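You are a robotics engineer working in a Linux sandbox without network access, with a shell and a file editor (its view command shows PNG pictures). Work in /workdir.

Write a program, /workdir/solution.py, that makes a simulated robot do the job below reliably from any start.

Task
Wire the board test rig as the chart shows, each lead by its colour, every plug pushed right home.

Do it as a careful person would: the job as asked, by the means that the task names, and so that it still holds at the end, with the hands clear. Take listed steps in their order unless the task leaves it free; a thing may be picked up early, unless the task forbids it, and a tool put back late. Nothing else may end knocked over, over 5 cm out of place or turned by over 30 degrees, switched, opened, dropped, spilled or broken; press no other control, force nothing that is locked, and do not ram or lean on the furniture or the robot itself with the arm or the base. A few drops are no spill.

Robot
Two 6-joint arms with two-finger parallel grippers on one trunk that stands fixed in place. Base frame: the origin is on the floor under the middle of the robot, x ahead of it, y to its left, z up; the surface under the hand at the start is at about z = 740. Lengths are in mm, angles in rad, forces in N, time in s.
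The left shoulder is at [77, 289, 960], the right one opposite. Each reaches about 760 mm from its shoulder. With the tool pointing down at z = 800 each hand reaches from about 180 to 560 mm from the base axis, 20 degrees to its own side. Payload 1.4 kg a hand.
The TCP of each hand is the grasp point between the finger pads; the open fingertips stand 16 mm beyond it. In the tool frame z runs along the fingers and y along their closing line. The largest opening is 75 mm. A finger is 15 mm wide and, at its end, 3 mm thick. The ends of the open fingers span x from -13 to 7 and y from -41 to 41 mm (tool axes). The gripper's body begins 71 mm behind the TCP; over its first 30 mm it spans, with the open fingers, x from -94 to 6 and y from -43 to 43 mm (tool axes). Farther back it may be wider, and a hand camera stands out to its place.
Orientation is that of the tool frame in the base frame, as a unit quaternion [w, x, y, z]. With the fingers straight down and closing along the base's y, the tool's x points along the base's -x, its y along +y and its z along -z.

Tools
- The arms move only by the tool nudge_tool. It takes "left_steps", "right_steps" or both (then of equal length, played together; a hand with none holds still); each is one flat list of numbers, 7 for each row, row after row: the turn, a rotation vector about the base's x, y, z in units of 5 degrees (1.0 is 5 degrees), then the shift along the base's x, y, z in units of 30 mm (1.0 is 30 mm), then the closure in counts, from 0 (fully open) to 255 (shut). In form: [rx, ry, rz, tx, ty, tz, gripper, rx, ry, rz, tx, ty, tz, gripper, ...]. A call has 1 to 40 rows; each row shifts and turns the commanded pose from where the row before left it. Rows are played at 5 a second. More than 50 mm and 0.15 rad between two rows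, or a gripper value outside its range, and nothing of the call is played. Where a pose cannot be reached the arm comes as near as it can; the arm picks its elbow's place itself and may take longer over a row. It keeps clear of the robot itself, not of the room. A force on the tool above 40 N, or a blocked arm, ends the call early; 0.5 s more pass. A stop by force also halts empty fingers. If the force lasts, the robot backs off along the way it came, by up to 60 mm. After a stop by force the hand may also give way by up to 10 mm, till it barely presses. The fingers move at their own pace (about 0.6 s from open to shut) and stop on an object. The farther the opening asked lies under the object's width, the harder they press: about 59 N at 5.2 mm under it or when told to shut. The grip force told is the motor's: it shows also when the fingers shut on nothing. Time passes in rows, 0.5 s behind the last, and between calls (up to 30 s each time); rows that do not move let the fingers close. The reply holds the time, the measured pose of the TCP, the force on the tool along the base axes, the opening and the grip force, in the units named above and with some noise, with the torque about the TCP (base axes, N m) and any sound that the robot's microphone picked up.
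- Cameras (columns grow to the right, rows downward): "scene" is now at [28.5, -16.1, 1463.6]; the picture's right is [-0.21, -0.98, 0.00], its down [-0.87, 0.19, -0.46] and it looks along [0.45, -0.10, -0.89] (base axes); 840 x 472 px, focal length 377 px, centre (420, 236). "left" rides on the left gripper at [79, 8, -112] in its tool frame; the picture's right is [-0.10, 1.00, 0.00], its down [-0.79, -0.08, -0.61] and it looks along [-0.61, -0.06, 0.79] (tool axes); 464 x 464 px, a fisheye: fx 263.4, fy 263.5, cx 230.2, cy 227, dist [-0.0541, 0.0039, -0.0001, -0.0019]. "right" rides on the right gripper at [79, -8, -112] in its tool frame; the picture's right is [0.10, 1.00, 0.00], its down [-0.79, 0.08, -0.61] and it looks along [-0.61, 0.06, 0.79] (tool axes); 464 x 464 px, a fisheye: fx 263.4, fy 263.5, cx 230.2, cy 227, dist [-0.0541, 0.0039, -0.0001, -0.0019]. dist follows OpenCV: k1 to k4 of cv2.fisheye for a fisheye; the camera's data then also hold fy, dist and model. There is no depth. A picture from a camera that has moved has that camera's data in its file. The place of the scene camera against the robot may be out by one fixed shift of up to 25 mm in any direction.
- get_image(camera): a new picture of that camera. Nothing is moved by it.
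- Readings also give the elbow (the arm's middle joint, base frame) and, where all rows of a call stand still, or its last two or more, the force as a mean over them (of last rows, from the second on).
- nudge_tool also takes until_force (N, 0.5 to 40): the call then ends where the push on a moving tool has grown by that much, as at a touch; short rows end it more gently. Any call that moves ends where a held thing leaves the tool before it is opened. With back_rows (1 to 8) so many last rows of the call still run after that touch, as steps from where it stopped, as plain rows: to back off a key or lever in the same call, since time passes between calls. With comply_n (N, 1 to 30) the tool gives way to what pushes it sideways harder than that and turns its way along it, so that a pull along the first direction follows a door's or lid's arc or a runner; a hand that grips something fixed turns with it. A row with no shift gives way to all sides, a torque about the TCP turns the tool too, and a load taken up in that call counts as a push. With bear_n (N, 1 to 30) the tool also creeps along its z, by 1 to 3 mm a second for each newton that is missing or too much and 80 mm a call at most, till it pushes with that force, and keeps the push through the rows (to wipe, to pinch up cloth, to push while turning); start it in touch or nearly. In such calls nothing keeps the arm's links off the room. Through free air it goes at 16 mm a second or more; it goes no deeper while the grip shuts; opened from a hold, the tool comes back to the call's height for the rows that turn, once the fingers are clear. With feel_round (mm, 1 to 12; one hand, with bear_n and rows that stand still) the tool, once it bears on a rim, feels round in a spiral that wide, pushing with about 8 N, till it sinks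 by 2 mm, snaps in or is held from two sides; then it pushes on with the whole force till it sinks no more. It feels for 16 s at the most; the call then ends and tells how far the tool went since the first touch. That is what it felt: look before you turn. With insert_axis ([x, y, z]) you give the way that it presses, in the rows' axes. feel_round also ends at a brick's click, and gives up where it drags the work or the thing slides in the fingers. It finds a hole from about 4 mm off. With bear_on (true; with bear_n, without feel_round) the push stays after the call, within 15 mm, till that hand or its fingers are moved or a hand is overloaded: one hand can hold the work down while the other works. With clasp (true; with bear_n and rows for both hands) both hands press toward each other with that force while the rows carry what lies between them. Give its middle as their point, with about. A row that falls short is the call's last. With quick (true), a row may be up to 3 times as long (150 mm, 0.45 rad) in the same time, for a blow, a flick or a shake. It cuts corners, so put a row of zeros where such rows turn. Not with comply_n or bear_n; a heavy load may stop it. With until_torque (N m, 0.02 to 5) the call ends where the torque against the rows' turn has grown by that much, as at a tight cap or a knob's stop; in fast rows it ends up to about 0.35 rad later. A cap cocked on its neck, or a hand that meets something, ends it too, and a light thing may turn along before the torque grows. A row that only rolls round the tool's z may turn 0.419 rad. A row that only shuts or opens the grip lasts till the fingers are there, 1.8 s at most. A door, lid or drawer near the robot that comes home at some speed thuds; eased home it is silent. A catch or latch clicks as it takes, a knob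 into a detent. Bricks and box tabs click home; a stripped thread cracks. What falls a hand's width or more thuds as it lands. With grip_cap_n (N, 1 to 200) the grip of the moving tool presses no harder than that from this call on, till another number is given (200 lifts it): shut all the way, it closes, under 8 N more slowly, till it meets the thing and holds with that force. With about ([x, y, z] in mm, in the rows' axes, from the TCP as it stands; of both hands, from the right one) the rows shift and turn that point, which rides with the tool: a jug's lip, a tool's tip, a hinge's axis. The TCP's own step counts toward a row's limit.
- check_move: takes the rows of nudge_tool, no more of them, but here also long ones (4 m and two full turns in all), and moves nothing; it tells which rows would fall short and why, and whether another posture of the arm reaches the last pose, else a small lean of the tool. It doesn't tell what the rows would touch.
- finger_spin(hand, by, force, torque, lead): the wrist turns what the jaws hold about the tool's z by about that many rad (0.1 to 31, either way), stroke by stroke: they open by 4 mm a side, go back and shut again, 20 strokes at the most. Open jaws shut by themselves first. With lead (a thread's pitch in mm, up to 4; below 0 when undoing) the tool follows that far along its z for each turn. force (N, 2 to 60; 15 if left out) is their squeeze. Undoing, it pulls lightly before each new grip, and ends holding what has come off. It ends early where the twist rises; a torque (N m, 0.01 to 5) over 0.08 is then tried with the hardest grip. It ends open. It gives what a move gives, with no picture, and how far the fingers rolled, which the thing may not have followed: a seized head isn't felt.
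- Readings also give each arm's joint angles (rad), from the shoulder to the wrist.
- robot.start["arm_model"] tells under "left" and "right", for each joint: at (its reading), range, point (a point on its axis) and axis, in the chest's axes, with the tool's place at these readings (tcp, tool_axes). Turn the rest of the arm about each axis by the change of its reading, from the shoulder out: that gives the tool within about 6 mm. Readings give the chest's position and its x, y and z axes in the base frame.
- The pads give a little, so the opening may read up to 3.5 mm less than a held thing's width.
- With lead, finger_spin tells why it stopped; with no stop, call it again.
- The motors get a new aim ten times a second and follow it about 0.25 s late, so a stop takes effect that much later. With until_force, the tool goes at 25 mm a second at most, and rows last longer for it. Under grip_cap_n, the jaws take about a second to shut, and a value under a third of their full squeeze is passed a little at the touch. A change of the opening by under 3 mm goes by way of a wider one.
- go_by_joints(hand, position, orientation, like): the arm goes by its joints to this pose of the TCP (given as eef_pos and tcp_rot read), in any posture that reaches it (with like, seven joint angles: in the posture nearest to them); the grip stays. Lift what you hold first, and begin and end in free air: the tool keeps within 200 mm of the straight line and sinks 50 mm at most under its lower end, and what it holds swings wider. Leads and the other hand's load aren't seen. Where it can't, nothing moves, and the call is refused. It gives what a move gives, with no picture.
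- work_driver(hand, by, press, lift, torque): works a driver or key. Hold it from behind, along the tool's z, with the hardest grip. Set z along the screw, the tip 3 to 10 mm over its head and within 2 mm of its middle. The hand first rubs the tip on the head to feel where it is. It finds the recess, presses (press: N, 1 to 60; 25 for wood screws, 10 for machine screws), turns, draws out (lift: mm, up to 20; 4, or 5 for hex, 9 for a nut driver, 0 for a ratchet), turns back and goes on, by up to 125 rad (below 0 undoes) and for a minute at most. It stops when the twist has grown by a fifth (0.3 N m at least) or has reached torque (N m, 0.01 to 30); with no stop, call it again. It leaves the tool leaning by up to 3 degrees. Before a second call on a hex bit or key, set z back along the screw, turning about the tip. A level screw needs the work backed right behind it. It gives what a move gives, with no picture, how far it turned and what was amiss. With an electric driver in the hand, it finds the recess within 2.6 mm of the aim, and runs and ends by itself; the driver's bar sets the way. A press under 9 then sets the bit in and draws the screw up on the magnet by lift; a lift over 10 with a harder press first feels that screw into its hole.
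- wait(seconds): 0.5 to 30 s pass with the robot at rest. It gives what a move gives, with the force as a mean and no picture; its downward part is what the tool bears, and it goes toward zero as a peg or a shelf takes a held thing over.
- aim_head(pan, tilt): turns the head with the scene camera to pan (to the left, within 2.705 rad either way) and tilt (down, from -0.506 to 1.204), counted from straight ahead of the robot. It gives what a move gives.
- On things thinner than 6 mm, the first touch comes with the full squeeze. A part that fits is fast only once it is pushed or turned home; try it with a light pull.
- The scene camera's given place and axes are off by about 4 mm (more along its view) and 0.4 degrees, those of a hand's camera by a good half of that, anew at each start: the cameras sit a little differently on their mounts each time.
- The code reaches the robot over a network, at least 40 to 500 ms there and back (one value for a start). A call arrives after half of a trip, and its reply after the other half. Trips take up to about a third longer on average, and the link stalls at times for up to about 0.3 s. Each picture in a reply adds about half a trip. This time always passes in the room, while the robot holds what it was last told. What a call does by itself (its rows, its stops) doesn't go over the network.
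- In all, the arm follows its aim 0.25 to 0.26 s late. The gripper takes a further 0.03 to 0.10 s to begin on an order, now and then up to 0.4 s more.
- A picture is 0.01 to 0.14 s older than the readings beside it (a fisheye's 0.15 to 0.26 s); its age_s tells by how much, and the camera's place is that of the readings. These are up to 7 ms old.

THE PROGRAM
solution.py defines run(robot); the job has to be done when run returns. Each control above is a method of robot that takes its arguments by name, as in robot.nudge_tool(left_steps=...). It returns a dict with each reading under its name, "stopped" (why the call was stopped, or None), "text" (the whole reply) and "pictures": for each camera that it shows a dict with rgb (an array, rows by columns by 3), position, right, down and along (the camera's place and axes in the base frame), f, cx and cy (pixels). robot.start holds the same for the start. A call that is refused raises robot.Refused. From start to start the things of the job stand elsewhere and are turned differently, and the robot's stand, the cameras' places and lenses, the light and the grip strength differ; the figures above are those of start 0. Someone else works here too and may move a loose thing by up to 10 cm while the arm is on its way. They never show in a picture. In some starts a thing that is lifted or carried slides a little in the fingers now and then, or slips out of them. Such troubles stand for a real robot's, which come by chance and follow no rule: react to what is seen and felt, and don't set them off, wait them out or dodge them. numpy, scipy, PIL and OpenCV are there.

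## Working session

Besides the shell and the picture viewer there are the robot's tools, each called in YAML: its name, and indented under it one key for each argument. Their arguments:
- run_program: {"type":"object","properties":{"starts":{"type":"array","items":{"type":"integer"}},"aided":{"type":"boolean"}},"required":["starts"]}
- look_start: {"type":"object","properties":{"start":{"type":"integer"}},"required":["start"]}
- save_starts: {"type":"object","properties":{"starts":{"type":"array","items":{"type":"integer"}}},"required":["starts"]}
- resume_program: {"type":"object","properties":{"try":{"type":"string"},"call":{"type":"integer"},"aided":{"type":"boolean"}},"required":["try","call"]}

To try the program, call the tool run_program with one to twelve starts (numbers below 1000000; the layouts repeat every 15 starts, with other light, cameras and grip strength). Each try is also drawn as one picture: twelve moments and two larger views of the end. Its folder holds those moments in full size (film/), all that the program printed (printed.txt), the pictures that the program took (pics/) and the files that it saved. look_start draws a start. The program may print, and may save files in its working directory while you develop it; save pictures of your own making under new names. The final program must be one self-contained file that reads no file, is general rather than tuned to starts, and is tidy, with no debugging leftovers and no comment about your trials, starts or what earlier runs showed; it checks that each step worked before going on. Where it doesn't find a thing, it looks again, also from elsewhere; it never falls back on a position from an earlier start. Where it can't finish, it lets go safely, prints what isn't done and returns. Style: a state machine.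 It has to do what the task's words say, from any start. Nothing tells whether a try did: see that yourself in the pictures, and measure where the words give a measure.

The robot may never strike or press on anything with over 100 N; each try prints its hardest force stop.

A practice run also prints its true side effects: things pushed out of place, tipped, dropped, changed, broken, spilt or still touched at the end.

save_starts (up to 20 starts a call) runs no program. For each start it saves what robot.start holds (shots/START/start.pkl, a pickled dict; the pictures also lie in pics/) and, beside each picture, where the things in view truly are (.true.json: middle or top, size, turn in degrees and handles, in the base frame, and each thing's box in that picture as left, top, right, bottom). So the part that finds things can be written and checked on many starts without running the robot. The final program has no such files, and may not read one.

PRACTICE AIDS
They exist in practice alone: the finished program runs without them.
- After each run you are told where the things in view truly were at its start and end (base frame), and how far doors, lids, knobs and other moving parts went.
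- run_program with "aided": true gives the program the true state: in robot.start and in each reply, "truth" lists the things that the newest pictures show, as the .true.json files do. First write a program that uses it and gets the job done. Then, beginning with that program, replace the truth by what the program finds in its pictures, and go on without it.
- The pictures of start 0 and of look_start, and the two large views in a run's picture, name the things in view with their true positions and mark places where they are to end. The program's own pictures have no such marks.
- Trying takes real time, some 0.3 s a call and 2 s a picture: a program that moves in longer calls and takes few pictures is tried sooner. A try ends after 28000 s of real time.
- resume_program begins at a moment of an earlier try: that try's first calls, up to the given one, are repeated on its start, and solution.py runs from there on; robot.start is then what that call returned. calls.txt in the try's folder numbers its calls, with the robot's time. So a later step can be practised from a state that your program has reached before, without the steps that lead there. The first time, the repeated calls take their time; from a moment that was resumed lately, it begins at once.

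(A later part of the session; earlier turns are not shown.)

```bash
cd /workdir; python3 dev/sum.py 031; grep "seat speaker" runs/031_start155/dbg.txt; grep "seat speaker" runs/030_start147/dbg.txt runs/028_start107/dbg.txt | cut -d: -f2; grep "seat \(meter\|supply\)" runs/031_start153/dbg.txt | cut -c1-70 | tail -9
```

```text
031:153 | 16 L:4V * | 52 L:IN * | 96 R:IN * | 132 R:AUDIO * | 172 R:PHONE * | 214 R:DATA * | 248 L:POWER * | 285 L:OUT[39,216,0] INDIRECT slid@293 LAY_DOWN@295 | 309 L:OUT[39,180,0] INDIRECT n LAY_DOWN@322 | 337 L:OUT[39,180,0] INDIRECT n d n d d LAY_DOWN@360 | 374 L:OUT[39,180,0] INDIRECT n LAY_DOWN@387 | 403 L:OUT[39,-36,0] n slid@417 m slid@431 m slid@445 m m m m slid@489 m m LAY_DOWN@509 | 525 L:OUT | 539 L:OUT | 553 L:OUT n slid@564 slid@567 slid@571 slid@583 p m slid@585 slid@593 p m slid@595 * || 640 calls 972s 
031:155 | 16 L:4V * | 50 L:IN * | 92 R:IN * | 128 R:AUDIO * | 162 R:PHONE * | 200 R:DATA * | 238 R:POWER slid@249 * | 272 L:OUT * || 336 calls 371s 
031:157 x63 | 79 L:4V FORCE@84 x22 att[4,0,36] * | 137 L:IN * | 176 L:AUDIO[39,0,-12] * | 217 L:IN[44,-12,0] U U U d x att[0,0,-27] * | 262 L:PHONE * | 304 L:DATA * | 344 L:POWER PART slid@365 * | 386 L:OUT[30,-12,0] slid@394 * || 441 calls 404s 
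031:158 | 16 L:4V x * | 52 L:IN * | 92 R:AUDIO * | 126 R:IN * | 162 L:PHONE * | 204 R:DATA * x191 | 493 R:POWER[39,-12,0] OOR@494 n x * | 532 R:OUT * || 598 calls 447s 
031:159 | 15 L:4V * | 53 L:IN * | 97 R:AUDIO * | 135 R:IN * | 169 R:PHONE m * | 213 R:DATA * | 255 R:POWER slid@270 * | 289 R:OUT * || 354 calls 433s 
031:162 | 16 L:4V * | 50 L:IN * | 88 R:IN * | 122 R:AUDIO * | 156 R:DATA d * | 196 L:PHONE * | 238 L:OUT[39,24,0] d * | 278 L:POWER[39,12,0] n d slid@294 slid@298 slid@306 p m slid@308 slid@320 p m slid@322 p m slid@350 p p FORCE@353 p m slid@366 p p m p m p m p m slid@414 LAY_DOWN@414 | 430 R:POWER slid@441 slid@445 * || 491 calls 607s 
031:164 | 16 L:4V * | 54 L:IN * | 96 R:IN * SCAN@127 | 137 R:AUDIO n * | 174 R:PHONE * | 212 R:DATA * | 246 R:POWER * | 284 L:OUT[39,-12,0] * || 340 calls 469s 
031:172 x98 | 114 L:4V x28 att[4,0,36] OOR@156 p * | 184 L:IN p * x2 | 228 L:AUDIO[39,0,-12] * | 270 L:IN[44,-12,0] U U U d slid@280 x att[0,0,-27] * | 315 L:PHONE d * | 355 L:DATA * | 393 L:POWER PART slid@410 * | 441 L:OUT[34,-12,0] d * || 494 calls 493s 
 118   130 seat speaker IN [-1.19  0.08 -0.  ] share 1.00
 335   369 seat speaker IN [-0.94  0.08 -0.  ] share 1.00
 124   150 seat speaker IN [-0.38  0.21  0.01] share 1.00
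 365   446 seat speaker IN [-0.64  0.2   0.  ] share 1.00
 161   242 seat speaker IN [0.28 0.03 0.02] share 0.98
 347   523 seat speaker IN [ 0.2 -0.  -0. ] share 1.00
  42    60 seat supply 4 V [ 0.82 -0.16  0.01] share 1.00
  82   116 seat meter IN [0.69 0.02 0.01] share 0.95
 608   936 seat meter OUT [ 1.04 -0.08  0.  ] share 0.75
 612   940 seat supply 4 V [ 0.24 -0.28  0.01] share 1.00
 615   942 seat meter IN [-0.68  0.12 -0.  ] share 1.00
 619   945 seat meter OUT [-0.08 -0.06 -0.  ] share 0.81
```

View /workdir/runs/031_start153/film.png

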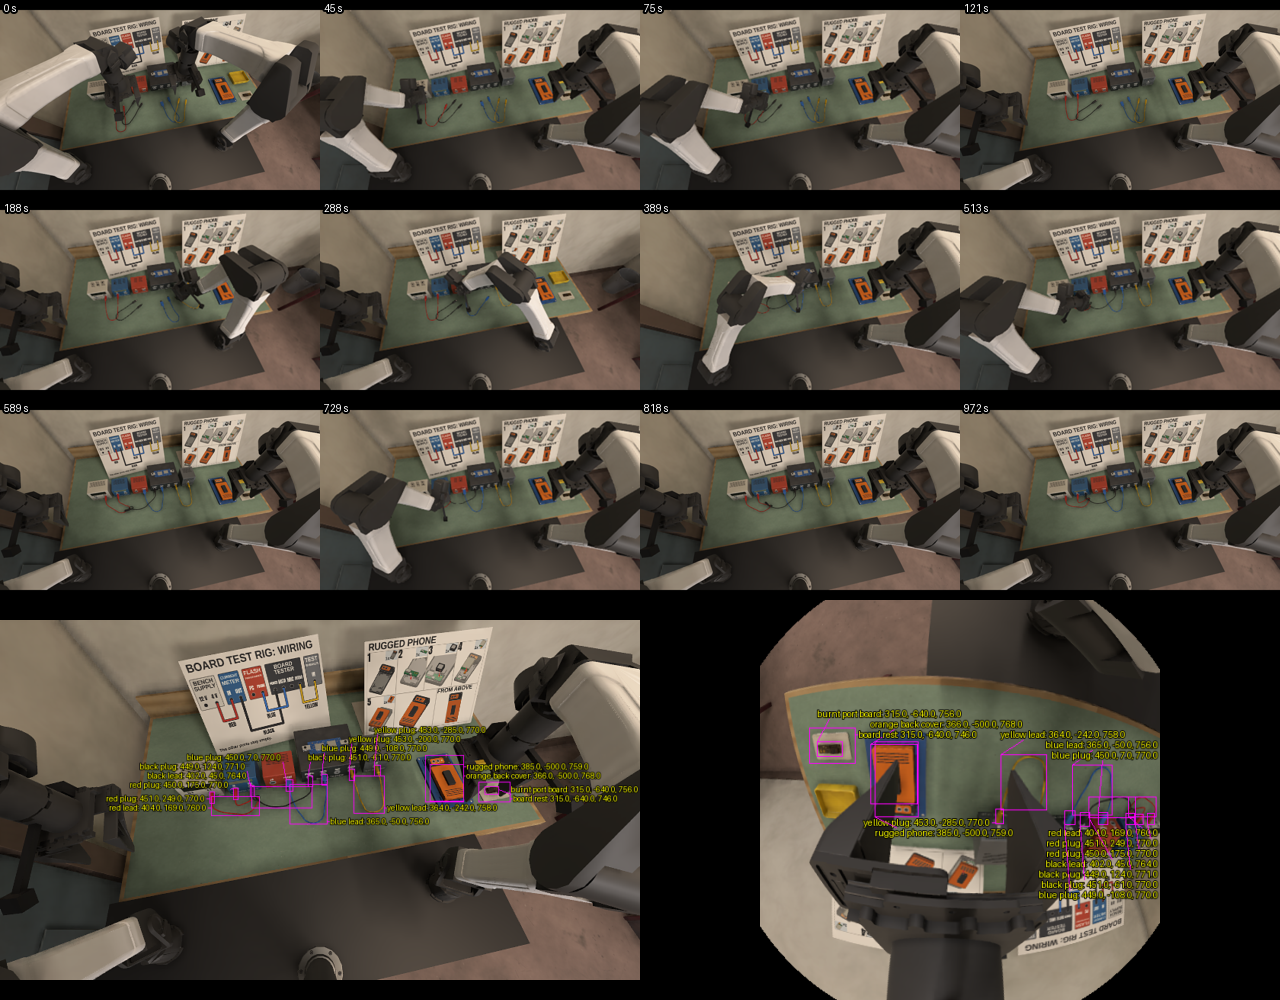

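```bash
cd /workdir; ls; wc -l src/*; cat src/a_head.py src/b_geom.py
```

```text
__pycache__
dev
pics
runs
shots
solution.py
src
start0
v
   21 src/a_head.py
  201 src/b_geom.py
  196 src/c_rig.py
  186 src/d_plugs.py
  281 src/e_arm.py
  734 src/f_job.py
 1619 total
"""Wire the board test rig as its chart shows.

Everything is planned in the rig's frame: x into the front panels, y to the left along them,
z up from the bench, origin under the PHONE port.  Lengths are in mm, angles in rad.
The arms' readings are some degrees off, so each hand picture is registered to the panels,
and that gives the hand's true pose.
"""
from collections import Counter, namedtuple
from functools import cache
from itertools import islice, product

import cv2
import numpy as np
from scipy import ndimage
from scipy.linalg import block_diag
from scipy.spatial.transform import Rotation

BENCH_Z = 740.0
HANDS = ("left", "right")
X, Y, Z = np.eye(3)


# ---------------------------------------------------------------- poses and cameras

def turn(rotvec):
    return Rotation.from_rotvec(rotvec).as_matrix()


def unit(v):
    return v / (np.linalg.norm(v, axis=-1, keepdims=True) + 1e-12)


def variances(*spreads):
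    return np.diag(np.square(spreads))


def wrap(angle):
    return (angle + np.pi) % (2 * np.pi) - np.pi


class Pose:
    """A rigid placement: the axes as the columns of R, the origin at p."""

    def __init__(self, R, p):
        self.R, self.p = np.asarray(R, float), np.asarray(p, float)

    def __matmul__(self, other):
        return Pose(self.R @ other.R, self.R @ other.p + self.p)

    def __call__(self, points):
        return np.asarray(points, float) @ self.R.T + self.p

    def inv(self):
        return Pose(self.R.T, -self.R.T @ self.p)

    def moved(self, step):
        """Turned about its own origin by step[:3] and shifted by step[3:6], in the outer axes."""
        return Pose(turn(step[:3]) @ self.R, self.p + step[3:6])

    def shifted(self, shift):
        return Pose(self.R, self.p + shift)

    def step_to(self, other):
        return np.r_[Rotation.from_matrix(other.R @ self.R.T).as_rotvec(), other.p - self.p]


ORIGIN = Pose(np.eye(3), np.zeros(3))


class View:
    """A picture with its lens and its camera's pose."""

    def __init__(self, picture):
        self.rgb = np.asarray(picture["rgb"])[..., :3].astype(np.float32)
        self.smooth = cv2.GaussianBlur(self.rgb, (0, 0), 0.7)
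        self.focal = np.array([picture["f"], picture.get("fy", picture["f"])])
        self.centre = np.array([picture["cx"], picture["cy"]])
        self.fisheye = picture.get("dist") if picture.get("model") == "fisheye" else None
        axes = np.array([picture[k] for k in ("right", "down", "along")]).T
        self.told = Pose(Rotation.from_matrix(axes).as_matrix(), picture["position"])
        self.pose = self.told
        self.size = np.array(self.rgb.shape[1::-1])
        self.hidden = np.zeros(self.rgb.shape[:2], bool)

    def bend(self, angle):
        k, a = self.fisheye, np.minimum(angle * angle, 1.7)
        return 1 + a * (k[0] + a * (k[1] + a * (k[2] + a * k[3])))

    def project(self, points, pose=None):
        pose = pose or self.pose
        q = (np.asarray(points, float) - pose.p) @ pose.R
        if self.fisheye is None:
            return self.centre + self.focal * q[..., :2] / np.maximum(q[..., 2:], 1e-3)
        r = np.hypot(q[..., 0], q[..., 1]) + 1e-9
        angle = np.arctan2(r, q[..., 2])
        return self.centre + self.focal * q[..., :2] * (angle * self.bend(angle) / r)[..., None]

    def rays(self, pixels):
        flat = (np.asarray(pixels, float) - self.centre) / self.focal
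        r = np.linalg.norm(flat, axis=-1, keepdims=True) + 1e-9
        angle = np.arctan(r) if self.fisheye is None else r
        for _ in range(0 if self.fisheye is None else 6):
            angle = r / self.bend(angle)
        return np.concatenate([flat * np.sin(angle) / r, np.cos(angle)], -1) @ self.pose.R.T

    def on_level(self, pixels, height):
        """Where the pixels' rays meet a level plane."""
        rays = self.rays(pixels)
        return self.pose.p + rays * (height - self.pose.p[2]) / np.minimum(rays[..., 2:], -1e-3)

    def sample(self, image, pixels, mode=cv2.INTER_LINEAR):
        pixels = np.clip(pixels, -1e4, 1e4).astype(np.float32)
        if pixels.ndim == 2:
            return self.sample(image, pixels[:, None], mode)[:, 0]
        return cv2.remap(image, pixels[..., 0], pixels[..., 1], mode, borderMode=cv2.BORDER_REPLICATE)

    def sees(self, pixels):
        inside = ((pixels > 3) & (pixels < self.size - 4)).all(-1)
        at = np.clip(pixels, 0, self.size - 1).astype(int)
        return inside & ~self.hidden[at[..., 1], at[..., 0]]

    def cover(self, parts, margin, pose=None):
        """The pixels that the convex parts cover, widened by the margin."""
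        pose = pose or self.pose
        mask = np.zeros(self.rgb.shape[:2], np.uint8)
        for part in parts:
            part = np.asarray(part, float)
            part = part[(part - pose.p) @ pose.R[:, 2] > 5]
            if len(part) > 2:
                outline = np.clip(self.project(part, pose), -5000, 5000).round().astype(np.int32)
                cv2.fillConvexPoly(mask, cv2.convexHull(outline), 1)
        return cv2.dilate(mask, disc(margin)) > 0


def disc(radius):
    return cv2.getStructuringElement(cv2.MORPH_ELLIPSE, (2 * radius + 1, 2 * radius + 1))


def tones(rgb):
    """Brightness, redness and blueness on a log scale, so that shade changes only the first."""
    log = np.log(np.asarray(rgb, np.float32) + 15)
    return np.stack([0.6 * log.mean(-1), log[..., 0] - log[..., 1], log[..., 2] - log[..., 1]], -1)


def search_best(score, spread, rounds=8, tries=120):
    """Cross-entropy search for the step, of about the given spread, that scores highest."""
    rng = np.random.default_rng(0)
    spread = np.asarray(spread, float)
    mean, width = np.zeros(len(spread)), np.ones(len(spread))
    for _ in range(rounds):
        steps = mean + width * rng.standard_normal((tries, len(spread)))
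        scores = np.array([score(s * spread) for s in steps]) - 0.004 * (steps ** 2).sum(1)
        best = steps[np.argsort(-scores)[:tries // 10]]
        mean, width = best.mean(0), 0.7 * best.std(0) + 0.3 * width
    return mean * spread


def find_edges(view, image, pixels, normals, steps, reach):
    """Along each normal, the offset and strength of the sharpest change of the image in the sense of the step."""
    along = np.arange(-reach - 1, reach + 1.01, 0.5)
    lines = pixels[:, None] + along[:, None] * normals[:, None]
    aside = (normals[:, ::-1] * [-1, 1])[:, None]
    profile = sum(view.sample(image, lines + k * aside, cv2.INTER_CUBIC) for k in (-1, 0, 1)) / 3
    change = np.atleast_3d(profile[:, 2:] - profile[:, :-2])
    match = np.einsum("nsc,nc->ns", change, unit(steps))
    row, k = np.arange(len(pixels)), match[:, 1:-1].argmax(1) + 1
    before, peak, after = match[row, k - 1], match[row, k], match[row, k + 1]
    found = (peak >= np.maximum(before, after)) & (peak > 0.6 * np.linalg.norm(change[row, k], axis=1))
    return along[1:-1][k] + 0.25 * (before - after) / np.minimum(before - 2 * peak + after, -1e-6), peak * found


def outline(view, parts, pose, spacing=1.5):
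    """Points on the outline of convex parts, in the parts' own frame, and the outward normals in the picture."""
    hulls = []
    for part in parts:
        pixels = view.project(pose(part)).astype(np.float32)
        order = cv2.convexHull(pixels, returnPoints=False)[:, 0]
        hulls.append((part[order], pixels[order]))
    points, normals = [], []
    for corners, pixels in hulls:
        corners, sides = np.vstack([corners, corners[:1]]), np.roll(pixels, -1, 0) - pixels
        ends = np.r_[0, np.cumsum(np.linalg.norm(sides, axis=1))]
        for at in np.arange(spacing / 2, ends[-1], spacing):
            k = np.searchsorted(ends, at, "right") - 1
            share = (at - ends[k]) / (ends[k + 1] - ends[k])
            pixel = [float(v) for v in pixels[k] + share * sides[k]]
            if all(cv2.pointPolygonTest(other, pixel, True) < -1.5 for _, other in hulls if other is not pixels):
                points.append(corners[k] + share * (corners[k + 1] - corners[k]))
                normals.append(unit(sides[k])[::-1] * [1, -1])
    return np.array(points).reshape(-1, 3), np.array(normals).reshape(-1, 2)


Fit = namedtuple("Fit", "pose covariance share")


def fit_outline(view, image, parts, guess, covariance, wanted, start=None, reaches=(4, 3, 2, 2)):
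    """The pose at which the parts' outline lies where the image falls off.  The covariance is that of the guess,
    in its own axes, and wanted picks the points of the outline that count."""
    prior = np.linalg.inv(block_diag(covariance, 0.6 ** 2))
    total = np.r_[ORIGIN.step_to(guess.inv() @ (start or guess)), 0]
    for reach in reaches:
        pose = guess @ ORIGIN.moved(total)
        points, normals = outline(view, parts, pose)
        pixels = view.project(pose(points))
        keep = view.sees(pixels) & wanted(points)
        if keep.sum() < 12:
            return Fit(pose, covariance, 0.0)
        points, normals, pixels = points[keep], normals[keep], pixels[keep]
        offsets, strength = find_edges(view, image, pixels, normals, -np.ones((len(points), 1)), reach)
        nudged = [guess @ ORIGIN.moved(total[:6] + 1e-4 * e) for e in np.eye(6)]
        slopes = [((view.project(other(points)) - pixels) * normals).sum(1) / 1e-4 for other in nudged]
        slopes = np.stack(slopes + [np.ones(len(points))], 1)  # the last unknown: blur widens or thins the outline
        found, sigma = strength > 2, 0.2 + 0.05 * reach + 1.5 / np.maximum(strength, 1)
        step, total[6] = np.zeros(7), 0
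        for k in range(10):
            misfit = (slopes @ step - offsets) / sigma
            weights = found / (sigma * (1 + (misfit / max(1.7, 1.5 * reach * 0.75 ** k)) ** 2)) ** 2 / 3
            information = slopes.T @ (weights[:, None] * slopes) + prior
            step = np.linalg.solve(information, slopes.T @ (weights * offsets) - prior @ total)
        total += step
    share = np.mean(found & (np.abs(slopes @ step - offsets) < 0.8))
    return Fit(guess @ ORIGIN.moved(total), np.linalg.inv(information)[:6, :6], share)
```

```bash
cd /workdir; cat src/e_arm.py
```

```text
# ---------------------------------------------------------------- the arms

REAL_JOINTS = [0, 1, 3, 4, 5, 6]
TOOL_DOWN = np.diag([-1.0, 1.0, -1.0])
FULL_OPENING = 75.0
WALL_LIMIT = 400.0  # the bench stands in a corner: elbow and wrist stay to the right of this y
STIFFNESS = np.array([80e3, 80e3, 80e3, 10e3, 10e3, 10e3])  # of the joints, N mm/rad
PLAY = np.array([0.003, 0.007, -0.007, 0.005, 0.005, 0.006])  # how far friction lets each joint trail its aim
DYING_SHAKE = (3, -2.7, 2.4, -2.1, 1.8, -1.5, 1.2, -0.9, 0.6, 0)  # leaves each joint in the middle of its play
EASING = 1 - np.linspace(7, -2, len(DYING_SHAKE)).clip(0) ** 2 / 64  # the share of a short move made at each shake
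Sighting = namedtuple("Sighting", "joints jacobian travel error covariance")


def heading(yaw, pitch=0.0, roll=0.0):
    """Axes whose x points along the yaw, raised by the pitch and rolled about itself."""
    return Rotation.from_euler("ZYX", [yaw, -pitch, roll]).as_matrix()


def yaw_of(pose):
    return np.arctan2(pose.R[1, 0], pose.R[0, 0])


def fingertips(gap):
    """The last 25 mm of both fingers, in the tool's frame."""
    finger = np.array([(-4.4, 0, 16), (6.5, 0, 16), (-4.4, 2.6, 16), (6.5, 2.6, 16),
                       (-25.7, 0, -9), (6.5, 0, -9), (-25.7, 2.6, -9), (6.5, 6.6, -9)]) + gap / 2 * Y
    return [finger, finger * [1, -1, 1]]


def gripper_parts(gap):
    """Convex parts, in the tool's frame, that hide what the gripper hides from its camera."""
    finger = np.array([(6.5, 0, -8), (6.5, 7, -8), (-26, 0, -8), (-70, 0, -55),
                       (10, 22, -55), (10, 22, -64), (10, 0, -64), (-40, 22, -70)]) + gap / 2 * Y
    body = [(10, y, z) for y in (-37, 0, 37) for z in (-61, -90)]
    wrist = [(10, y, z) for y in (-20, 20) for z in (-80, -135)]
    return [*fingertips(gap), finger, finger * [1, -1, 1], np.array(body), np.array(wrist)]


def gripper_skin(gap):
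    """Points on the fingers, the gripper's body and its camera that may touch something."""
    back = np.linspace(0, 70, 24)
    fingers = [np.stack([x, gap / 2 + share * (2.6 + 0.3 * back), 16 - back], 1)
               for x in (-4.4 - 0.94 * back, 6.5 + 0 * back) for share in (0, 1)]
    body = [(x, y, z) for x in range(-94, 7, 10) for y in (10, 25, 43) for z in (-53, -75, -100)]
    camera = [(x, 30, z) for x in (40, 70, 100) for z in (-98, -135)]
    half = np.vstack([*fingers, body, camera])
    return np.vstack([half, half * [1, -1, 1]])


class Chain:
    """An arm's kinematics in the base frame; twists are turn first, then shift."""

    def __init__(self, model, chest):
        self.rest = np.array(model["at"])[REAL_JOINTS]
        self.limits = np.array(model["range"])[REAL_JOINTS]
        self.axes = unit(np.array(model["axis"])[REAL_JOINTS]) @ chest.R.T
        self.points = chest(np.array(model["point"])[REAL_JOINTS])
        self.tool = chest @ Pose(Rotation.from_matrix(np.array(model["tool_axes"]).T).as_matrix(), model["tcp"])

    def hinges(self, joints):
        """The tool's pose, and each joint's axis and a point on it."""
        frame, axes, points = ORIGIN, [], []
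        for axis, point, R in zip(self.axes, self.points, turn(self.axes * (joints - self.rest)[:, None])):
            axes.append(frame.R @ axis)
            points.append(frame(point))
            frame = frame @ Pose(R, point - R @ point)
        return frame @ self.tool, np.array(axes), np.array(points)

    def forward(self, joints):
        """The tool's pose and its Jacobian."""
        pose, axes, points = self.hinges(joints)
        return pose, np.vstack([axes.T, np.cross(axes, pose.p - points).T])

    def inverse(self, pose, joints):
        """The joints that come nearest to the pose, and by how many mm they miss it."""
        scale = np.array([150, 150, 150, 1, 1, 1])
        for _ in range(30):
            at, jacobian = self.forward(joints)
            miss, jacobian = at.step_to(pose) * scale, jacobian * scale[:, None]
            if np.abs(miss).max() < 0.002:
                break
            step = np.linalg.solve(jacobian.T @ jacobian + 50 * np.eye(6), jacobian.T @ miss)
            joints = np.clip(joints + step * min(1, 0.4 / np.abs(step).max()), *self.limits.T)
        return joints, np.linalg.norm(miss)

    def posture(self, pose):
        """The joints, elbow up, that put the tool at this pose with room to spare; None if there are none."""
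        x, y, _ = pose.p - self.points[0]
        joints, miss = self.inverse(pose, np.array([-np.arctan2(y, x), 0.6, 1.8, 0.3, 1.57, 0]))
        room = np.minimum(joints - self.limits[:, 0], self.limits[:, 1] - joints)
        return joints if miss < 1 and room.min() > 0.1 and joints[2] > 0.5 else None


class Arm:
    """One arm: moves it, and learns from its camera how its true pose differs from its readings."""

    def __init__(self, robot, hand):
        self.robot, self.hand = robot, hand
        start = robot.start
        self.chain = Chain(start["arm_model"][hand], Pose(np.array(start["chest axes"]).T, start["chest position"]))
        self.rig = None  # the rig's pose in the base frame
        self.sightings = []
        self.travel = 0.0
        self.read = None
        self.snapped = False
        self.note(start)
        self.command = self.aim = self.read  # the aim is the command without shake and push
        self.mount = self.read.inv() @ View(start["pictures"][hand]).told
        self.calibrated = False
        self.set_gap(self.gap)

    def note(self, reply):
        w, x, y, z = reply[self.hand + "_tcp_rot"]
        read = Pose(Rotation.from_quat([x, y, z, w]).as_matrix(), reply[self.hand + "_eef_pos"])
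        self.travel += np.linalg.norm(read.p - (self.read or read).p)
        self.read = read
        self.joints = self.chain.inverse(read, np.array(reply[self.hand + "_joint angles"])[REAL_JOINTS])[0]
        self.gap = reply[self.hand + "_finger_gap"]
        self.listen(reply)

    def listen(self, reply):
        self.snapped |= "snap" in str(reply.get("heard"))

    @staticmethod
    def kinship(a, b):
        """Covariance between the pose errors at two sightings: joint offsets, a shift, sag, and backlash."""
        offsets = np.radians([0.4, 1, 1, 2.5, 2.5, 2.5]) ** 2
        near = np.exp(-0.5 * np.sum((a.joints - b.joints) ** 2) / 0.5 ** 2)
        recent = np.exp(-abs(a.travel - b.travel) / 25)
        turn_part = 0.008 ** 2 + near * 0.008 ** 2 + recent * 0.004 ** 2
        shift_part = 10 ** 2 + near * 2 ** 2 + recent * 1.2 ** 2
        return (a.jacobian * offsets) @ b.jacobian.T + np.diag([turn_part] * 3 + [shift_part] * 3)

    def error_at(self, joints, ahead=0.0):
        """The expected step from the read to the true tool pose at these joints, and its spread."""
        here = Sighting(joints, self.chain.forward(joints)[1], self.travel + ahead, None, None)
        own = self.kinship(here, here)
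        if not self.sightings:
            return np.zeros(6), np.sqrt(np.diag(own))
        cross = np.hstack([self.kinship(here, s) for s in self.sightings])
        gain = cross @ self.inverse_kinship
        return gain @ np.concatenate([s.error for s in self.sightings]), np.sqrt(np.diag(own - gain @ cross.T))

    def learn(self, true, covariance):
        sighting = Sighting(self.joints, self.chain.forward(self.joints)[1], self.travel,
                            self.read.step_to(self.rig @ true), covariance)
        kept = [s for s in self.sightings if np.abs(s.joints - self.joints).max() > 0.05]
        self.sightings = kept[-24:] + [sighting]
        table = np.block([[self.kinship(a, b) + (a is b) * a.covariance for b in self.sightings]
                          for a in self.sightings])
        self.inverse_kinship = np.linalg.inv(table)

    @property
    def pose(self):
        """The tool's true pose in the rig's frame, as well as it is known."""
        return self.rig.inv() @ self.read.moved(self.error_at(self.joints)[0])

    def reading_for(self, pose):
        """What the arm would read with its tool truly at this pose of the rig's frame."""
        wanted = self.rig @ pose
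        joints = self.chain.inverse(wanted, self.joints)[0]
        ahead = np.linalg.norm(self.pose.p - pose.p)
        joints = self.chain.inverse(wanted.moved(-self.error_at(joints, ahead)[0]), joints)[0]
        return wanted.moved(-self.error_at(joints, ahead)[0])

    def reaches(self, pose):
        joints = self.chain.posture(self.rig @ pose)
        return joints is not None and self.rig.inv()(self.chain.hinges(joints)[2][2:])[:, 1].max() < WALL_LIMIT

    def may_go(self, *poses):
        """Ask the robot whether the tool can go through these poses without the arm meeting the robot itself."""
        goals = [self.command, *(self.reading_for(pose) for pose in poses)]
        steps = [value for before, goal in zip(goals, goals[1:]) for value in self.row(before.step_to(goal))]
        reply = self.robot.check_move(**{self.hand + "_steps": steps})
        self.listen(reply)
        dbg("NOGO", self.hand, poses[-1].p, reply["text"][:150], skip="every row is in reach" in reply["text"])
        return "every row is in reach" in reply["text"]

    def picture(self):
        reply = self.robot.get_image(camera=self.hand)
        self.listen(reply)
        view = View(reply["pictures"][self.hand])
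        rows, columns = np.indices(view.hidden.shape)
        view.hidden = view.rim = np.hypot(columns - view.centre[0], rows - view.centre[1]) > 248
        return view

    def calibrate(self):
        """Find the camera's place on the gripper from the open fingertips against the mat."""
        view = self.picture()
        view.pose = self.mount
        fit = fit_outline(view, view.smooth @ np.float32([0.3, -1, 0.3]), fingertips(self.gap), ORIGIN,
                          variances(0.002, 0.002, 0.002, 3, 3, 3), lambda points: points[:, 2] > 0,
                          reaches=(13, 9, 5, 3, 2, 2))
        dbg("calibrate", self.hand, fit.pose.p, fit.share, view=view, draw=(fingertips(self.gap), fit.pose))
        if fit.share > 0.72:
            self.mount, self.calibrated, self.sightings = fit.pose.inv() @ self.mount, True, []
        return self.calibrated

    def look(self, hiding=()):
        """A picture from the hand, placed in the rig's frame; view.registered tells if the panels fixed it."""
        view = self.picture()
        view.gripper = view.cover(gripper_parts(self.gap), 3 if self.calibrated else 10, self.mount)
        view.pose = self.pose @ self.mount
        view.hidden = view.rim | view.gripper | view.cover(hiding, 4)
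        spread = 1.5 * self.error_at(self.joints)[1] + np.r_[[0.004] * 3, [1.0] * 3]
        fit = register(view, view.pose, spread)
        view.registered = fit is not None
        if fit:
            tool = fit.pose @ self.mount.inv()
            lever = np.eye(6)
            lever[3:, :3] = np.cross(np.eye(3), tool.p - fit.pose.p).T
            lever = np.kron(np.eye(2), self.rig.R) @ lever
            self.learn(tool, lever @ fit.covariance @ lever.T + np.diag([0.0003] * 3 + [0.03] * 3) ** 2)
        view.hidden = view.rim | view.gripper
        view.pose = self.pose @ self.mount
        return view

    def row(self, step):
        return [float(value) for value in (*np.degrees(step[:3]) / 5, *step[3:] / 30, self.closure)]

    def play(self, goals, stride=45.0):
        """Command these poses in turn, in rows of at most that stride.  Gives the reason if it was stopped."""
        rows, before = [], self.command
        for goal in goals:
            step = before.step_to(goal)
            count = int(max(np.linalg.norm(step[3:]) / stride, np.linalg.norm(step[:3]) / 0.13)) + 1
            rows += [self.row(step / count)] * count
            before = goal
        for first in range(0, len(rows), 40):
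            reply = self.robot.nudge_tool(**{self.hand + "_steps": sum(rows[first:first + 40], [])})
            self.note(reply)
            trouble = reply["stopped"] or next((key for key in reply if "out of reach" in key), None)
            if trouble:
                dbg("STOPPED", self.hand, trouble[:110])
                self.command = self.aim = self.read
                return trouble
        self.command = before
        return None

    def move(self, aims, stride=30.0):
        """Move through aims given as readings."""
        self.aim = aims[-1]
        return self.play(aims, stride)

    def go(self, *poses, stride=30.0):
        """Move the tool through true poses of the rig's frame."""
        return self.move([self.reading_for(pose) for pose in poses], stride)

    def creep(self, pose, gain=1.0, hop=0.0):
        """A short, exact move to a true pose: change the aim by what the tool is off, and shake out the friction.
        With a hop it begins that much higher, which keeps the shaking off the bench."""
        start, step = self.aim, gain * (self.rig @ self.pose).step_to(self.rig @ pose)
        self.aim = start.moved(step)
        return self.play([self.loaded(start.moved(share * step).shifted((1 - share) * hop * Z), shake=shake)
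                          for share, shake in zip(EASING, DYING_SHAKE)], stride=12.0)

    def loaded(self, aim, force=0.0, at=np.zeros(3), shake=0.0):
        """The command under which the soft joints stay at the aim while that point of the tool presses into the
        panels with that force."""
        joints = self.chain.inverse(aim, self.joints)[0]
        pose, jacobian = self.chain.forward(joints)
        push = force * self.rig.R[:, 0]
        torques = jacobian.T @ np.r_[np.cross(pose.R @ at, push), push]
        return self.chain.forward(joints + torques / STIFFNESS + shake * PLAY)[0]

    def press(self, at, steps, shake=1.8):
        """Advance the aim and press; each step gives the advance so far and the force."""
        start, way = self.aim, self.rig.R[:, 0]
        self.aim = start.shifted(steps[-1][0] * way)
        shakes = shake * (-1) ** np.arange(len(steps)) * (np.arange(len(steps)) < len(steps) - 1)
        return self.play([self.loaded(start.shifted(advance * way), force, at, shake)
                          for (advance, force), shake in zip(steps, shakes)])

    def set_gap(self, gap):
        self.closure = float(np.clip(255 * (1 - gap / FULL_OPENING), 0, 255))

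    def grip(self, gap):
        self.set_gap(gap)
        self.play([self.command])
```

```bash
cd /workdir; sed -n 1,380p src/f_job.py
```

```text
# ---------------------------------------------------------------- grasps

WIRING = {  # as the chart shows, in the usual order of work
    "red": ("supply 4 V", "meter IN"),
    "yellow": ("tester AUDIO", "speaker IN"),
    "blue": ("programmer PHONE", "tester DATA"),
    "black": ("tester POWER", "meter OUT"),
}
SIDE_ROOM = 8.0  # between each open finger and the plug
HOVER = 7.0  # between the pin and the panel while it is aimed
CARRY_Z = 56.0  # takes a plug over those that are in
SPARES = (1, 0.5, 0)  # how much of the wished-for room is left round the gripper at a port
PARKS = {"left": [(200, 400, 1000), (220, 350, 1000), (240, 300, 1000)], "right": [(200, -400, 1000)]}

# The pitch leans the gripper back, so that the fingers clear the panels; the pads grip that far behind the front of
# the plug's body.  The twist and the roll are those of the hand against the lying plug.
Grasp = namedtuple("Grasp", "pitch pads twist roll", defaults=(0.0, 0.0))
Plan = namedtuple("Plan", "plug port arm grasp direct")
PLUGGING_GRASPS = [Grasp(np.radians(pitch), pads) for pitch, pads in ((39, 17), (44, 17), (34, 21), (30, 24), (27, 26))]
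MOVING_GRASPS = [Grasp(np.radians(pitch), 17) for pitch in (39, 22, 5)]
USUAL_GRASP = PLUGGING_GRASPS[0]
ATTITUDES = [heading(np.radians(skew), 0, np.radians(roll)) for roll, skew in
             ((0, 0), (15, 0), (-15, 0), (27, 0), (-27, 0), (36, 0), (-36, 0), (0, 4), (0, -4), (36, 4), (-36, -4))]


def variants(grasps, most_roll):
    """The grasps with twists and rolls, the plainest first."""
    turned = [grasp._replace(twist=np.radians(twist), roll=np.radians(roll)) for grasp in grasps
              for twist in (0, -12, 12, -24, 24, -36, 36) for roll in range(-most_roll, most_roll + 1, 12)]
    return sorted(turned, key=lambda g: abs(g.pitch - USUAL_GRASP.pitch) + abs(g.twist) + 2 * abs(g.roll))


def grasp_pose(plug, grasp):
    """The tool's pose for this grasp, with the fingertips just above the plug's underside, and the opening."""
    shape = SHAPES[plug.kind]
    gap = shape.width / abs(np.cos(grasp.twist)) + 2 * SIDE_ROOM + 14 * abs(np.tan(grasp.twist))
    axes = heading(yaw_of(plug.pose), np.arcsin(plug.pose.R[2, 0])) @ heading(grasp.twist, 0, grasp.roll)
    pads = plug.pose(-grasp.pads * X)
    tool = Pose(axes @ heading(0, grasp.pitch) @ TOOL_DOWN, pads + axes @ [-8, 0, 12])
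    lowest = tool(np.vstack(fingertips(gap)))[:, 2].min()
    return tool.shifted((pads[2] - shape.height / 2 + 0.8 - lowest) * Z), gap


def hold_of(kind, grasp=USUAL_GRASP):
    """Where a plug lies in the tool's frame once the fingers have lined it up."""
    return grasp_pose(Plug(None, kind, ORIGIN), Grasp(grasp.pitch, grasp.pads))[0].inv()


def clear_of(tool, gap, taken, margin=3.0):
    """Whether the gripper can come down to this pose without touching bench, boxes or the plugs in these ports."""
    skin = gripper_skin(gap)
    x, y, z = tool(skin).T
    if z[skin[:, 2] < -60].min() < margin:
        return False
    for box in BOXES.values():
        if ((x > -margin) & (x < box.depth + margin) & (abs(y - box.y) < box.width / 2 + margin)
                & (z < box.height + margin)).any():
            return False
    for port in (PORTS[name] for name in taken):
        if ((x > -45) & (abs(y - port.y) < SHAPES[port.kind].width / 2 + 2) & (z < PORT_Z + 8)).any():
            return False
    return True


def pin_at(port, depth, attitude):
    """A plug's pose with the tip of its pin on the port's axis, that deep in."""
    return Pose(attitude, port_pose(port, depth).p - SHAPES[PORTS[port].kind].pin * attitude[:, 0])


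def seats_for(arm, port, hold, spares, drawn=None):
    """The plug's poses in the port, the least rolled and skewed first, at which the arm can push it home from being
    drawn back that far."""
    shape = SHAPES[PORTS[port].kind]
    drawn = shape.pin + HOVER if drawn is None else drawn
    for spare, attitude in product(spares, ATTITUDES):
        seat, upright = pin_at(port, shape.pin, attitude), attitude[2, 2] > 0.999
        tool = seat @ hold.inv()
        if ((upright or shape.round) and (upright and not spare or clear_of(tool, shape.width, (), 3 * spare))
                and arm.reaches(tool)
                and arm.may_go(tool.shifted([20, 0, 80]), tool, tool.shifted(-(drawn + 2 + 10 * spare) * X))):
            yield seat


def routes(start, port, attitude):
    """Ways for a held plug, over those that are in already, to just before its port; the roomiest first."""
    rolled = heading(yaw_of(start)) @ attitude
    for stand_off in (HOVER + 15, HOVER + 3, HOVER):
        before = pin_at(port, -min(stand_off, 2 * HOVER), attitude)
        above = pin_at(port, -stand_off, attitude).shifted((CARRY_Z - PORT_Z) * Z)
        back = min(start.p[0], above.p[0])
        for R, x in ((start.R, back), (rolled, back), (rolled, (back + above.p[0]) / 2), (rolled, above.p[0])):
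            yield Pose(R, [x, start.p[1], CARRY_Z]), above, before


def upward(tool):
    """The way up along which the fingers come off what lies between them."""
    return unit(Z - tool.R[2, 1] * tool.R[:, 1])


def comes_down_to(arm, tool):
    return arm.reaches(tool) and arm.reaches(tool.shifted(40 * Z))


def plan_grasp(plug, port, arms, taken, shift):
    """The plainest grasp from which a hand can put the plug into its port, else one to move it with.
    The shift takes the pads back along the plug."""
    refusals = Counter()

    @cache
    def plugs_in(arm, pitch, pads, spare):
        return any(seats_for(arm, port, hold_of(plug.kind, Grasp(pitch, pads)), [spare]))

    forward = variants(MOVING_GRASPS, 24)
    backward = [grasp._replace(twist=grasp.twist + np.pi) for grasp in forward]
    plugging = variants(PLUGGING_GRASPS, 12)
    for grasps, spare in [(plugging, spare) for spare in SPARES] + [(forward + backward, None)]:
        for grasp in grasps:
            grasp = grasp._replace(pads=min(grasp.pads + shift, 26))
            tool, gap = grasp_pose(plug, grasp)
            faces_panels = np.cos(yaw_of(plug.pose) + grasp.twist) > 0.35
            for arm in arms if faces_panels and clear_of(tool, gap, taken) else ():
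                if (refusals[arm, spare] < 10 and comes_down_to(arm, tool)
                        and (spare is None or plugs_in(arm, grasp.pitch, grasp.pads, spare))):
                    if arm.may_go(tool.shifted([-6, 0, 85]), tool, tool.shifted(-8 * X)):
                        return Plan(plug, port, arm, grasp, spare is not None)
                    refusals[arm, spare] += 1
    return None


def hanging_part(ports):
    """Points on the bench over which a lead hangs in the air when it is in these two ports."""
    first, second = (PORTS[port].y for port in ports)
    angles = np.linspace(0, np.pi, 400)
    x = -np.sqrt((180 ** 2 - (0.55 * (first - second)) ** 2) * np.abs(np.sin(angles)))
    return np.stack([x, (first + second + (first - second) * np.cos(angles)) / 2, 0 * x], 1)[x > -135]


def way_in(plug, paths):
    """For a plug under one of these cables, the sideways offset at which shut fingers get past it; else None."""
    for path in paths:
        along, aside, _ = plug.pose.inv()(path).T
        over = (along > -30) & (along < 6) & (np.abs(aside) < SHAPES[plug.kind].width / 2 + SIDE_ROOM + 6)
        if over.any():
            cable = aside[over].mean()
            outward = np.sign(cable - aside.mean())
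            return (cable + 14 * (outward if cable * outward < 8 else -outward)) * plug.pose.R[:, 1]
    return None


def plug_parts(kind, pose):
    shape = SHAPES[kind]
    return [pose(part) for part in (shape.body, shape.relief, shape.stub)]


def in_row(first, last, count):
    """Steps for Arm.press that lead evenly from one advance and force to another."""
    return list(np.linspace(first, last, count + 1)[1:])


def best_aim(misses):
    """Where, sideways and up, the hole most likely is for a pin that has met the panel at these places."""
    places = np.mgrid[-4:4.1:0.5, -5:5.1:0.5].reshape(2, -1).T
    chance = np.exp(-0.5 * np.sum((places / [1.0, 1.5]) ** 2, 1))
    for miss in misses:
        chance *= 1 - 0.9 * np.exp(-(np.linalg.norm(places - miss, axis=1) / 1.5) ** 4)
    return places[chance.argmax()]


# ---------------------------------------------------------------- the job

TOUCH_FORCE, PUSH_FORCES = 7.5, (13.0, 17.0, 22.0)
HOME = 3.0  # a plug that has snapped in is seen to stand off the panel by less than this
AMPLE_ROOM = 12.0  # between a plug and another lead's cable
ROUNDS_A_LEAD, MISSES_A_GRASP, REGRIPS_A_PORT, TROUBLES = 14, 8, 4, 8
OVERLOOKS = ((45, 22), (20, 30), (70, 30), (110, 36), (10, 10), (-15, 15))  # how far back, and the pitch in degrees
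PAD_SHIFTS = (0, 0, 5, -4)  # tried in turn where a grasp fails


class Job:
    """The state machine.  Each state is a method that checks its own result and returns the next state."""

    def __init__(self, robot):
        self.robot = robot
        self.arms = [Arm(robot, hand) for hand in HANDS]
        self.rig = None  # the rig's pose in the base frame
        self.head_to_rig = ORIGIN  # takes the head camera's told pose to its true one in the rig's frame
        self.taken = {}  # port: colour of the plug in it
        self.latched = set()  # the taken ports whose plug was heard to snap in
        self.home = set()  # the latched ports whose plug is seen to be right home
        self.inspected = set()
        self.rounds, self.regrips, self.failed_grasps = Counter(), Counter(), Counter()
        self.colour = self.plan = None
        self.hold = None  # the held plug's pose in the tool's frame
        self.attitude, self.hover, self.misses, self.drift = None, None, [], np.zeros(2)

    def run(self):
        state, troubles = self.find_rig, 0
        while state:
            dbg("state", state.__name__, job=self)
            try:
                state = state()
            except Exception as trouble:
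                dbg("CRASH", _tb.format_exc())
                troubles += 1
                print(f"Trouble in {state.__name__}: {trouble}")
                state = self.recover if troubles <= TROUBLES else self.finish if troubles == TROUBLES + 1 else None
        missing = [f"{colour} lead in {port}" for colour, ports in WIRING.items()
                   for port in ports if port not in self.home]
        print("Not done: " + ", ".join(missing) if missing else "All leads are plugged in and home.")

    # -- helpers

    @property
    def arm(self):
        return self.plan.arm

    @property
    def shape(self):
        return SHAPES[self.plan.plug.kind]

    @property
    def held(self):
        """The held plug's pose in the rig's frame."""
        return self.arm.pose @ self.hold

    @property
    def tip(self):
        """The tip of the held plug's pin, from the middle of its port."""
        return self.held(self.shape.pin * X) - port_pose(self.plan.port).p

    def open_ports(self, colour):
        return [port for port in WIRING[colour] if port not in self.taken]

    def plugged_parts(self, but=None):
        return [part for port in self.taken if port != but for part in plug_parts(PORTS[port].kind, port_pose(port))]

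    def nearer_first(self, point):
        return self.arms if self.rig(point)[1] > 0 else self.arms[::-1]

    def look(self, arm=None):
        parts = self.plugged_parts()
        if self.hold:
            parts += plug_parts(self.plan.plug.kind, self.held)
        return (arm or self.arm).look(parts)

    def rise(self, arm):
        if self.rig and arm.pose.p[2] < 100:
            arm.go(arm.pose.shifted((120 - arm.pose.p[2]) * Z), stride=20)

    def park(self, but=None):
        for arm in self.arms:
            parks = [Pose(TOOL_DOWN, place) for place in PARKS[arm.hand]]
            park = next((park for park in parks if self.rig and arm.reaches(self.rig.inv() @ park)), parks[-1])
            if arm is not but and np.linalg.norm(arm.read.p - park.p) > 30:
                self.rise(arm)
                arm.set_gap(FULL_OPENING)
                if arm.move([park], stride=40):
                    arm.move([Pose(TOOL_DOWN, (arm.read.p + park.p) / 2 + [60, 0, 30]), park], stride=40)

    def head_view(self):
        view = View(self.robot.get_image(camera="scene")["pictures"]["scene"])
        view.pose = self.head_to_rig @ view.told
        return view

    def visit(self, arm, poses):
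        """Bring the open hand to the first of these poses that it can reach, with the other one out of the way."""
        for pose in filter(arm.reaches, poses):
            self.park(but=arm)
            self.rise(arm)
            arm.set_gap(FULL_OPENING)
            if arm.may_go(pose):
                return not arm.go(pose, stride=40)
        return False

    def view_from_above(self, arm, place, yaw=0.0):
        """Bring the hand to where its camera overlooks this place on the bench."""
        poses = [Pose(heading(turned, np.radians(pitch)) @ TOOL_DOWN, [*place[:2], 120] - back * heading(turned)[:, 0])
                 for turned in (np.clip(yaw, -0.6, 0.6), 0, -0.6, 0.6) for back, pitch in OVERLOOKS]
        return self.visit(arm, poses)

    def lying_plugs(self, view, colour, near=None):
        view.hidden = view.hidden | view.cover(self.plugged_parts(), 2)
        ports = self.open_ports(colour)
        kinds = sorted({PORTS[port].kind for port in ports})
        plugs = find_plugs(view, colour, kinds, near, 180)[:len(ports)]
        dbg("plugs", colour, *[f"[{p.kind} {p.pose.p[:2].round()} {np.degrees(yaw_of(p.pose)):.0f} {p.score:.2f}]" for p in plugs], view=view, draw=[((SHAPES[p.kind].body,), p.pose) for p in plugs])
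        return plugs

    def leads_to_do(self):
        """The leads with an open port that are still worth a try; one that is begun comes alone."""
        colours = [colour for colour in WIRING if self.open_ports(colour) and self.rounds[colour] < ROUNDS_A_LEAD]
        begun = [colour for colour in colours if len(self.open_ports(colour)) == 1 and self.rounds[colour] < 6]
        return begun[:1] or colours

    def hanging_cables(self):
        return [hanging_part(ports) for colour, ports in WIRING.items() if not self.open_ports(colour)]

    def choose(self, plugs):
        """Match the plugs with the open ports, left with left, and plan for the first that can be grasped."""
        ports = sorted(self.open_ports(self.colour), key=lambda port: -PORTS[port].y)
        if len(plugs) == 2:
            way = plugs[0].pose.R[:, 1] + plugs[1].pose.R[:, 1]
            plugs = sorted(plugs, key=lambda plug: -middle(plug) @ way)
        kinds, wanted = [plug.kind for plug in plugs], [PORTS[port].kind for port in ports]
        if kinds == wanted[::-1] != wanted or len(plugs) == 1 and kinds[0] != wanted[0]:
            ports = ports[::-1]

        def rank(pair):
            """An end waits if it has failed twice or would be carried over the other one."""
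            port = pair[1]
            outward = np.sign(2 * PORTS[port].y - sum(PORTS[name].y for name in ports))
            others = [middle(plug)[1] for plug in plugs if plug is not pair[0]]
            room = min((outward * (PORTS[port].y - y) for y in others), default=0)
            return self.failed_grasps[port] // 2, -min(room, 40), WIRING[self.colour].index(port)

        plans = []
        for plug, port in sorted(zip(plugs, ports), key=rank):
            arms = self.nearer_first((middle(plug) + 2 * port_pose(port).p) / 3)
            shift = PAD_SHIFTS[self.failed_grasps[port] % len(PAD_SHIFTS)]
            plans.append(plan_grasp(plug._replace(kind=PORTS[port].kind), port, arms, self.taken, shift))
            if plans[-1] and plans[-1].direct:
                return plans[-1]
        return next(filter(None, plans), None)

    def grips(self, kind):
        return -3.2 < self.arm.gap - SHAPES[kind].width < 0.3

    def fit_hold(self, view, spreads):
        """Fit the plug in the fingers anew, and search wider if it seems to have slid.  Gives the share that fits."""
        arm, kind, pose = self.arm, self.plan.plug.kind, view.pose
        view.pose, view.hidden = arm.mount, view.rim
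        if self.colour == "black":
            view.hidden = view.rim | view.cover(fingertips(arm.gap), 1)
        fit = fit_plug(view, self.colour, kind, self.hold, variances(*spreads))
        wide = variances(0.01, 0.15, 0.02, 3, 0.4, 3)
        starts = [self.hold @ Pose(turn(pitch * Y), up * Z) for pitch in (0, -0.2, 0.2) for up in (0, -3, 3)]
        fits = [fit_plug(view, self.colour, kind, self.hold, wide, start) for start in starts]
        slid = max(fits, key=lambda other: other.share)
        dbg("hold", ORIGIN.step_to(self.hold.inv() @ fit.pose) * [57, 57, 57, 1, 1, 1], fit.share, "wide", (ORIGIN.step_to(self.hold.inv() @ slid.pose) * [57, 57, 57, 1, 1, 1])[[1, 3, 5]], slid.share, view=view, draw=((self.shape.body, self.shape.relief), slid.pose if slid.share > max(0.5, fit.share + 0.15) else fit.pose))
        if slid.share > max(0.5, fit.share + 0.15) and (self.colour != "black" or len(self.misses) == 2):
            fit = slid
        if fit.share > 0.4:
            self.hold = fit.pose
        view.pose = pose
        return fit.share

    def let_go(self):
        """Open the fingers a little and lift them off the plug."""
        arm = self.arm
        self.hold = None
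        arm.grip(self.shape.width + 2 * SIDE_ROOM)
        clear = arm.pose.shifted(20 * upward(arm.pose) - 2 * X)
        arm.go(clear, clear.shifted([-5, 0, 30]), stride=10)

    def give_up_grasp(self):
        self.failed_grasps[self.plan.port] += 1
        self.let_go()
        return self.next_lead

    def judge_seat(self, arm, port):
        """Look at a port from just above it, and note whether its plug is home.  Gives how far that stands out."""
        view = self.look(arm)
        view.hidden = view.hidden | view.cover(self.plugged_parts(but=port), 1)
        out = standing_out(view, port, self.taken[port]) if view.registered else None
        self.home.discard(port)
        if port in self.latched and out is not None and out < HOME:
            self.home.add(port)
        return out

    # -- states

    def find_rig(self):
        self.park()
        pan, tilt = self.robot.start["head pan, tilt"]
        for aside, up in ((0, 0), (0.4, 0.1), (-0.4, 0.1), (0.9, 0.1), (-0.9, 0.1), (0, 0.3)):
            if aside or up:
                self.robot.aim_head(pan=pan + aside, tilt=tilt - up)
            view = self.head_view()
```

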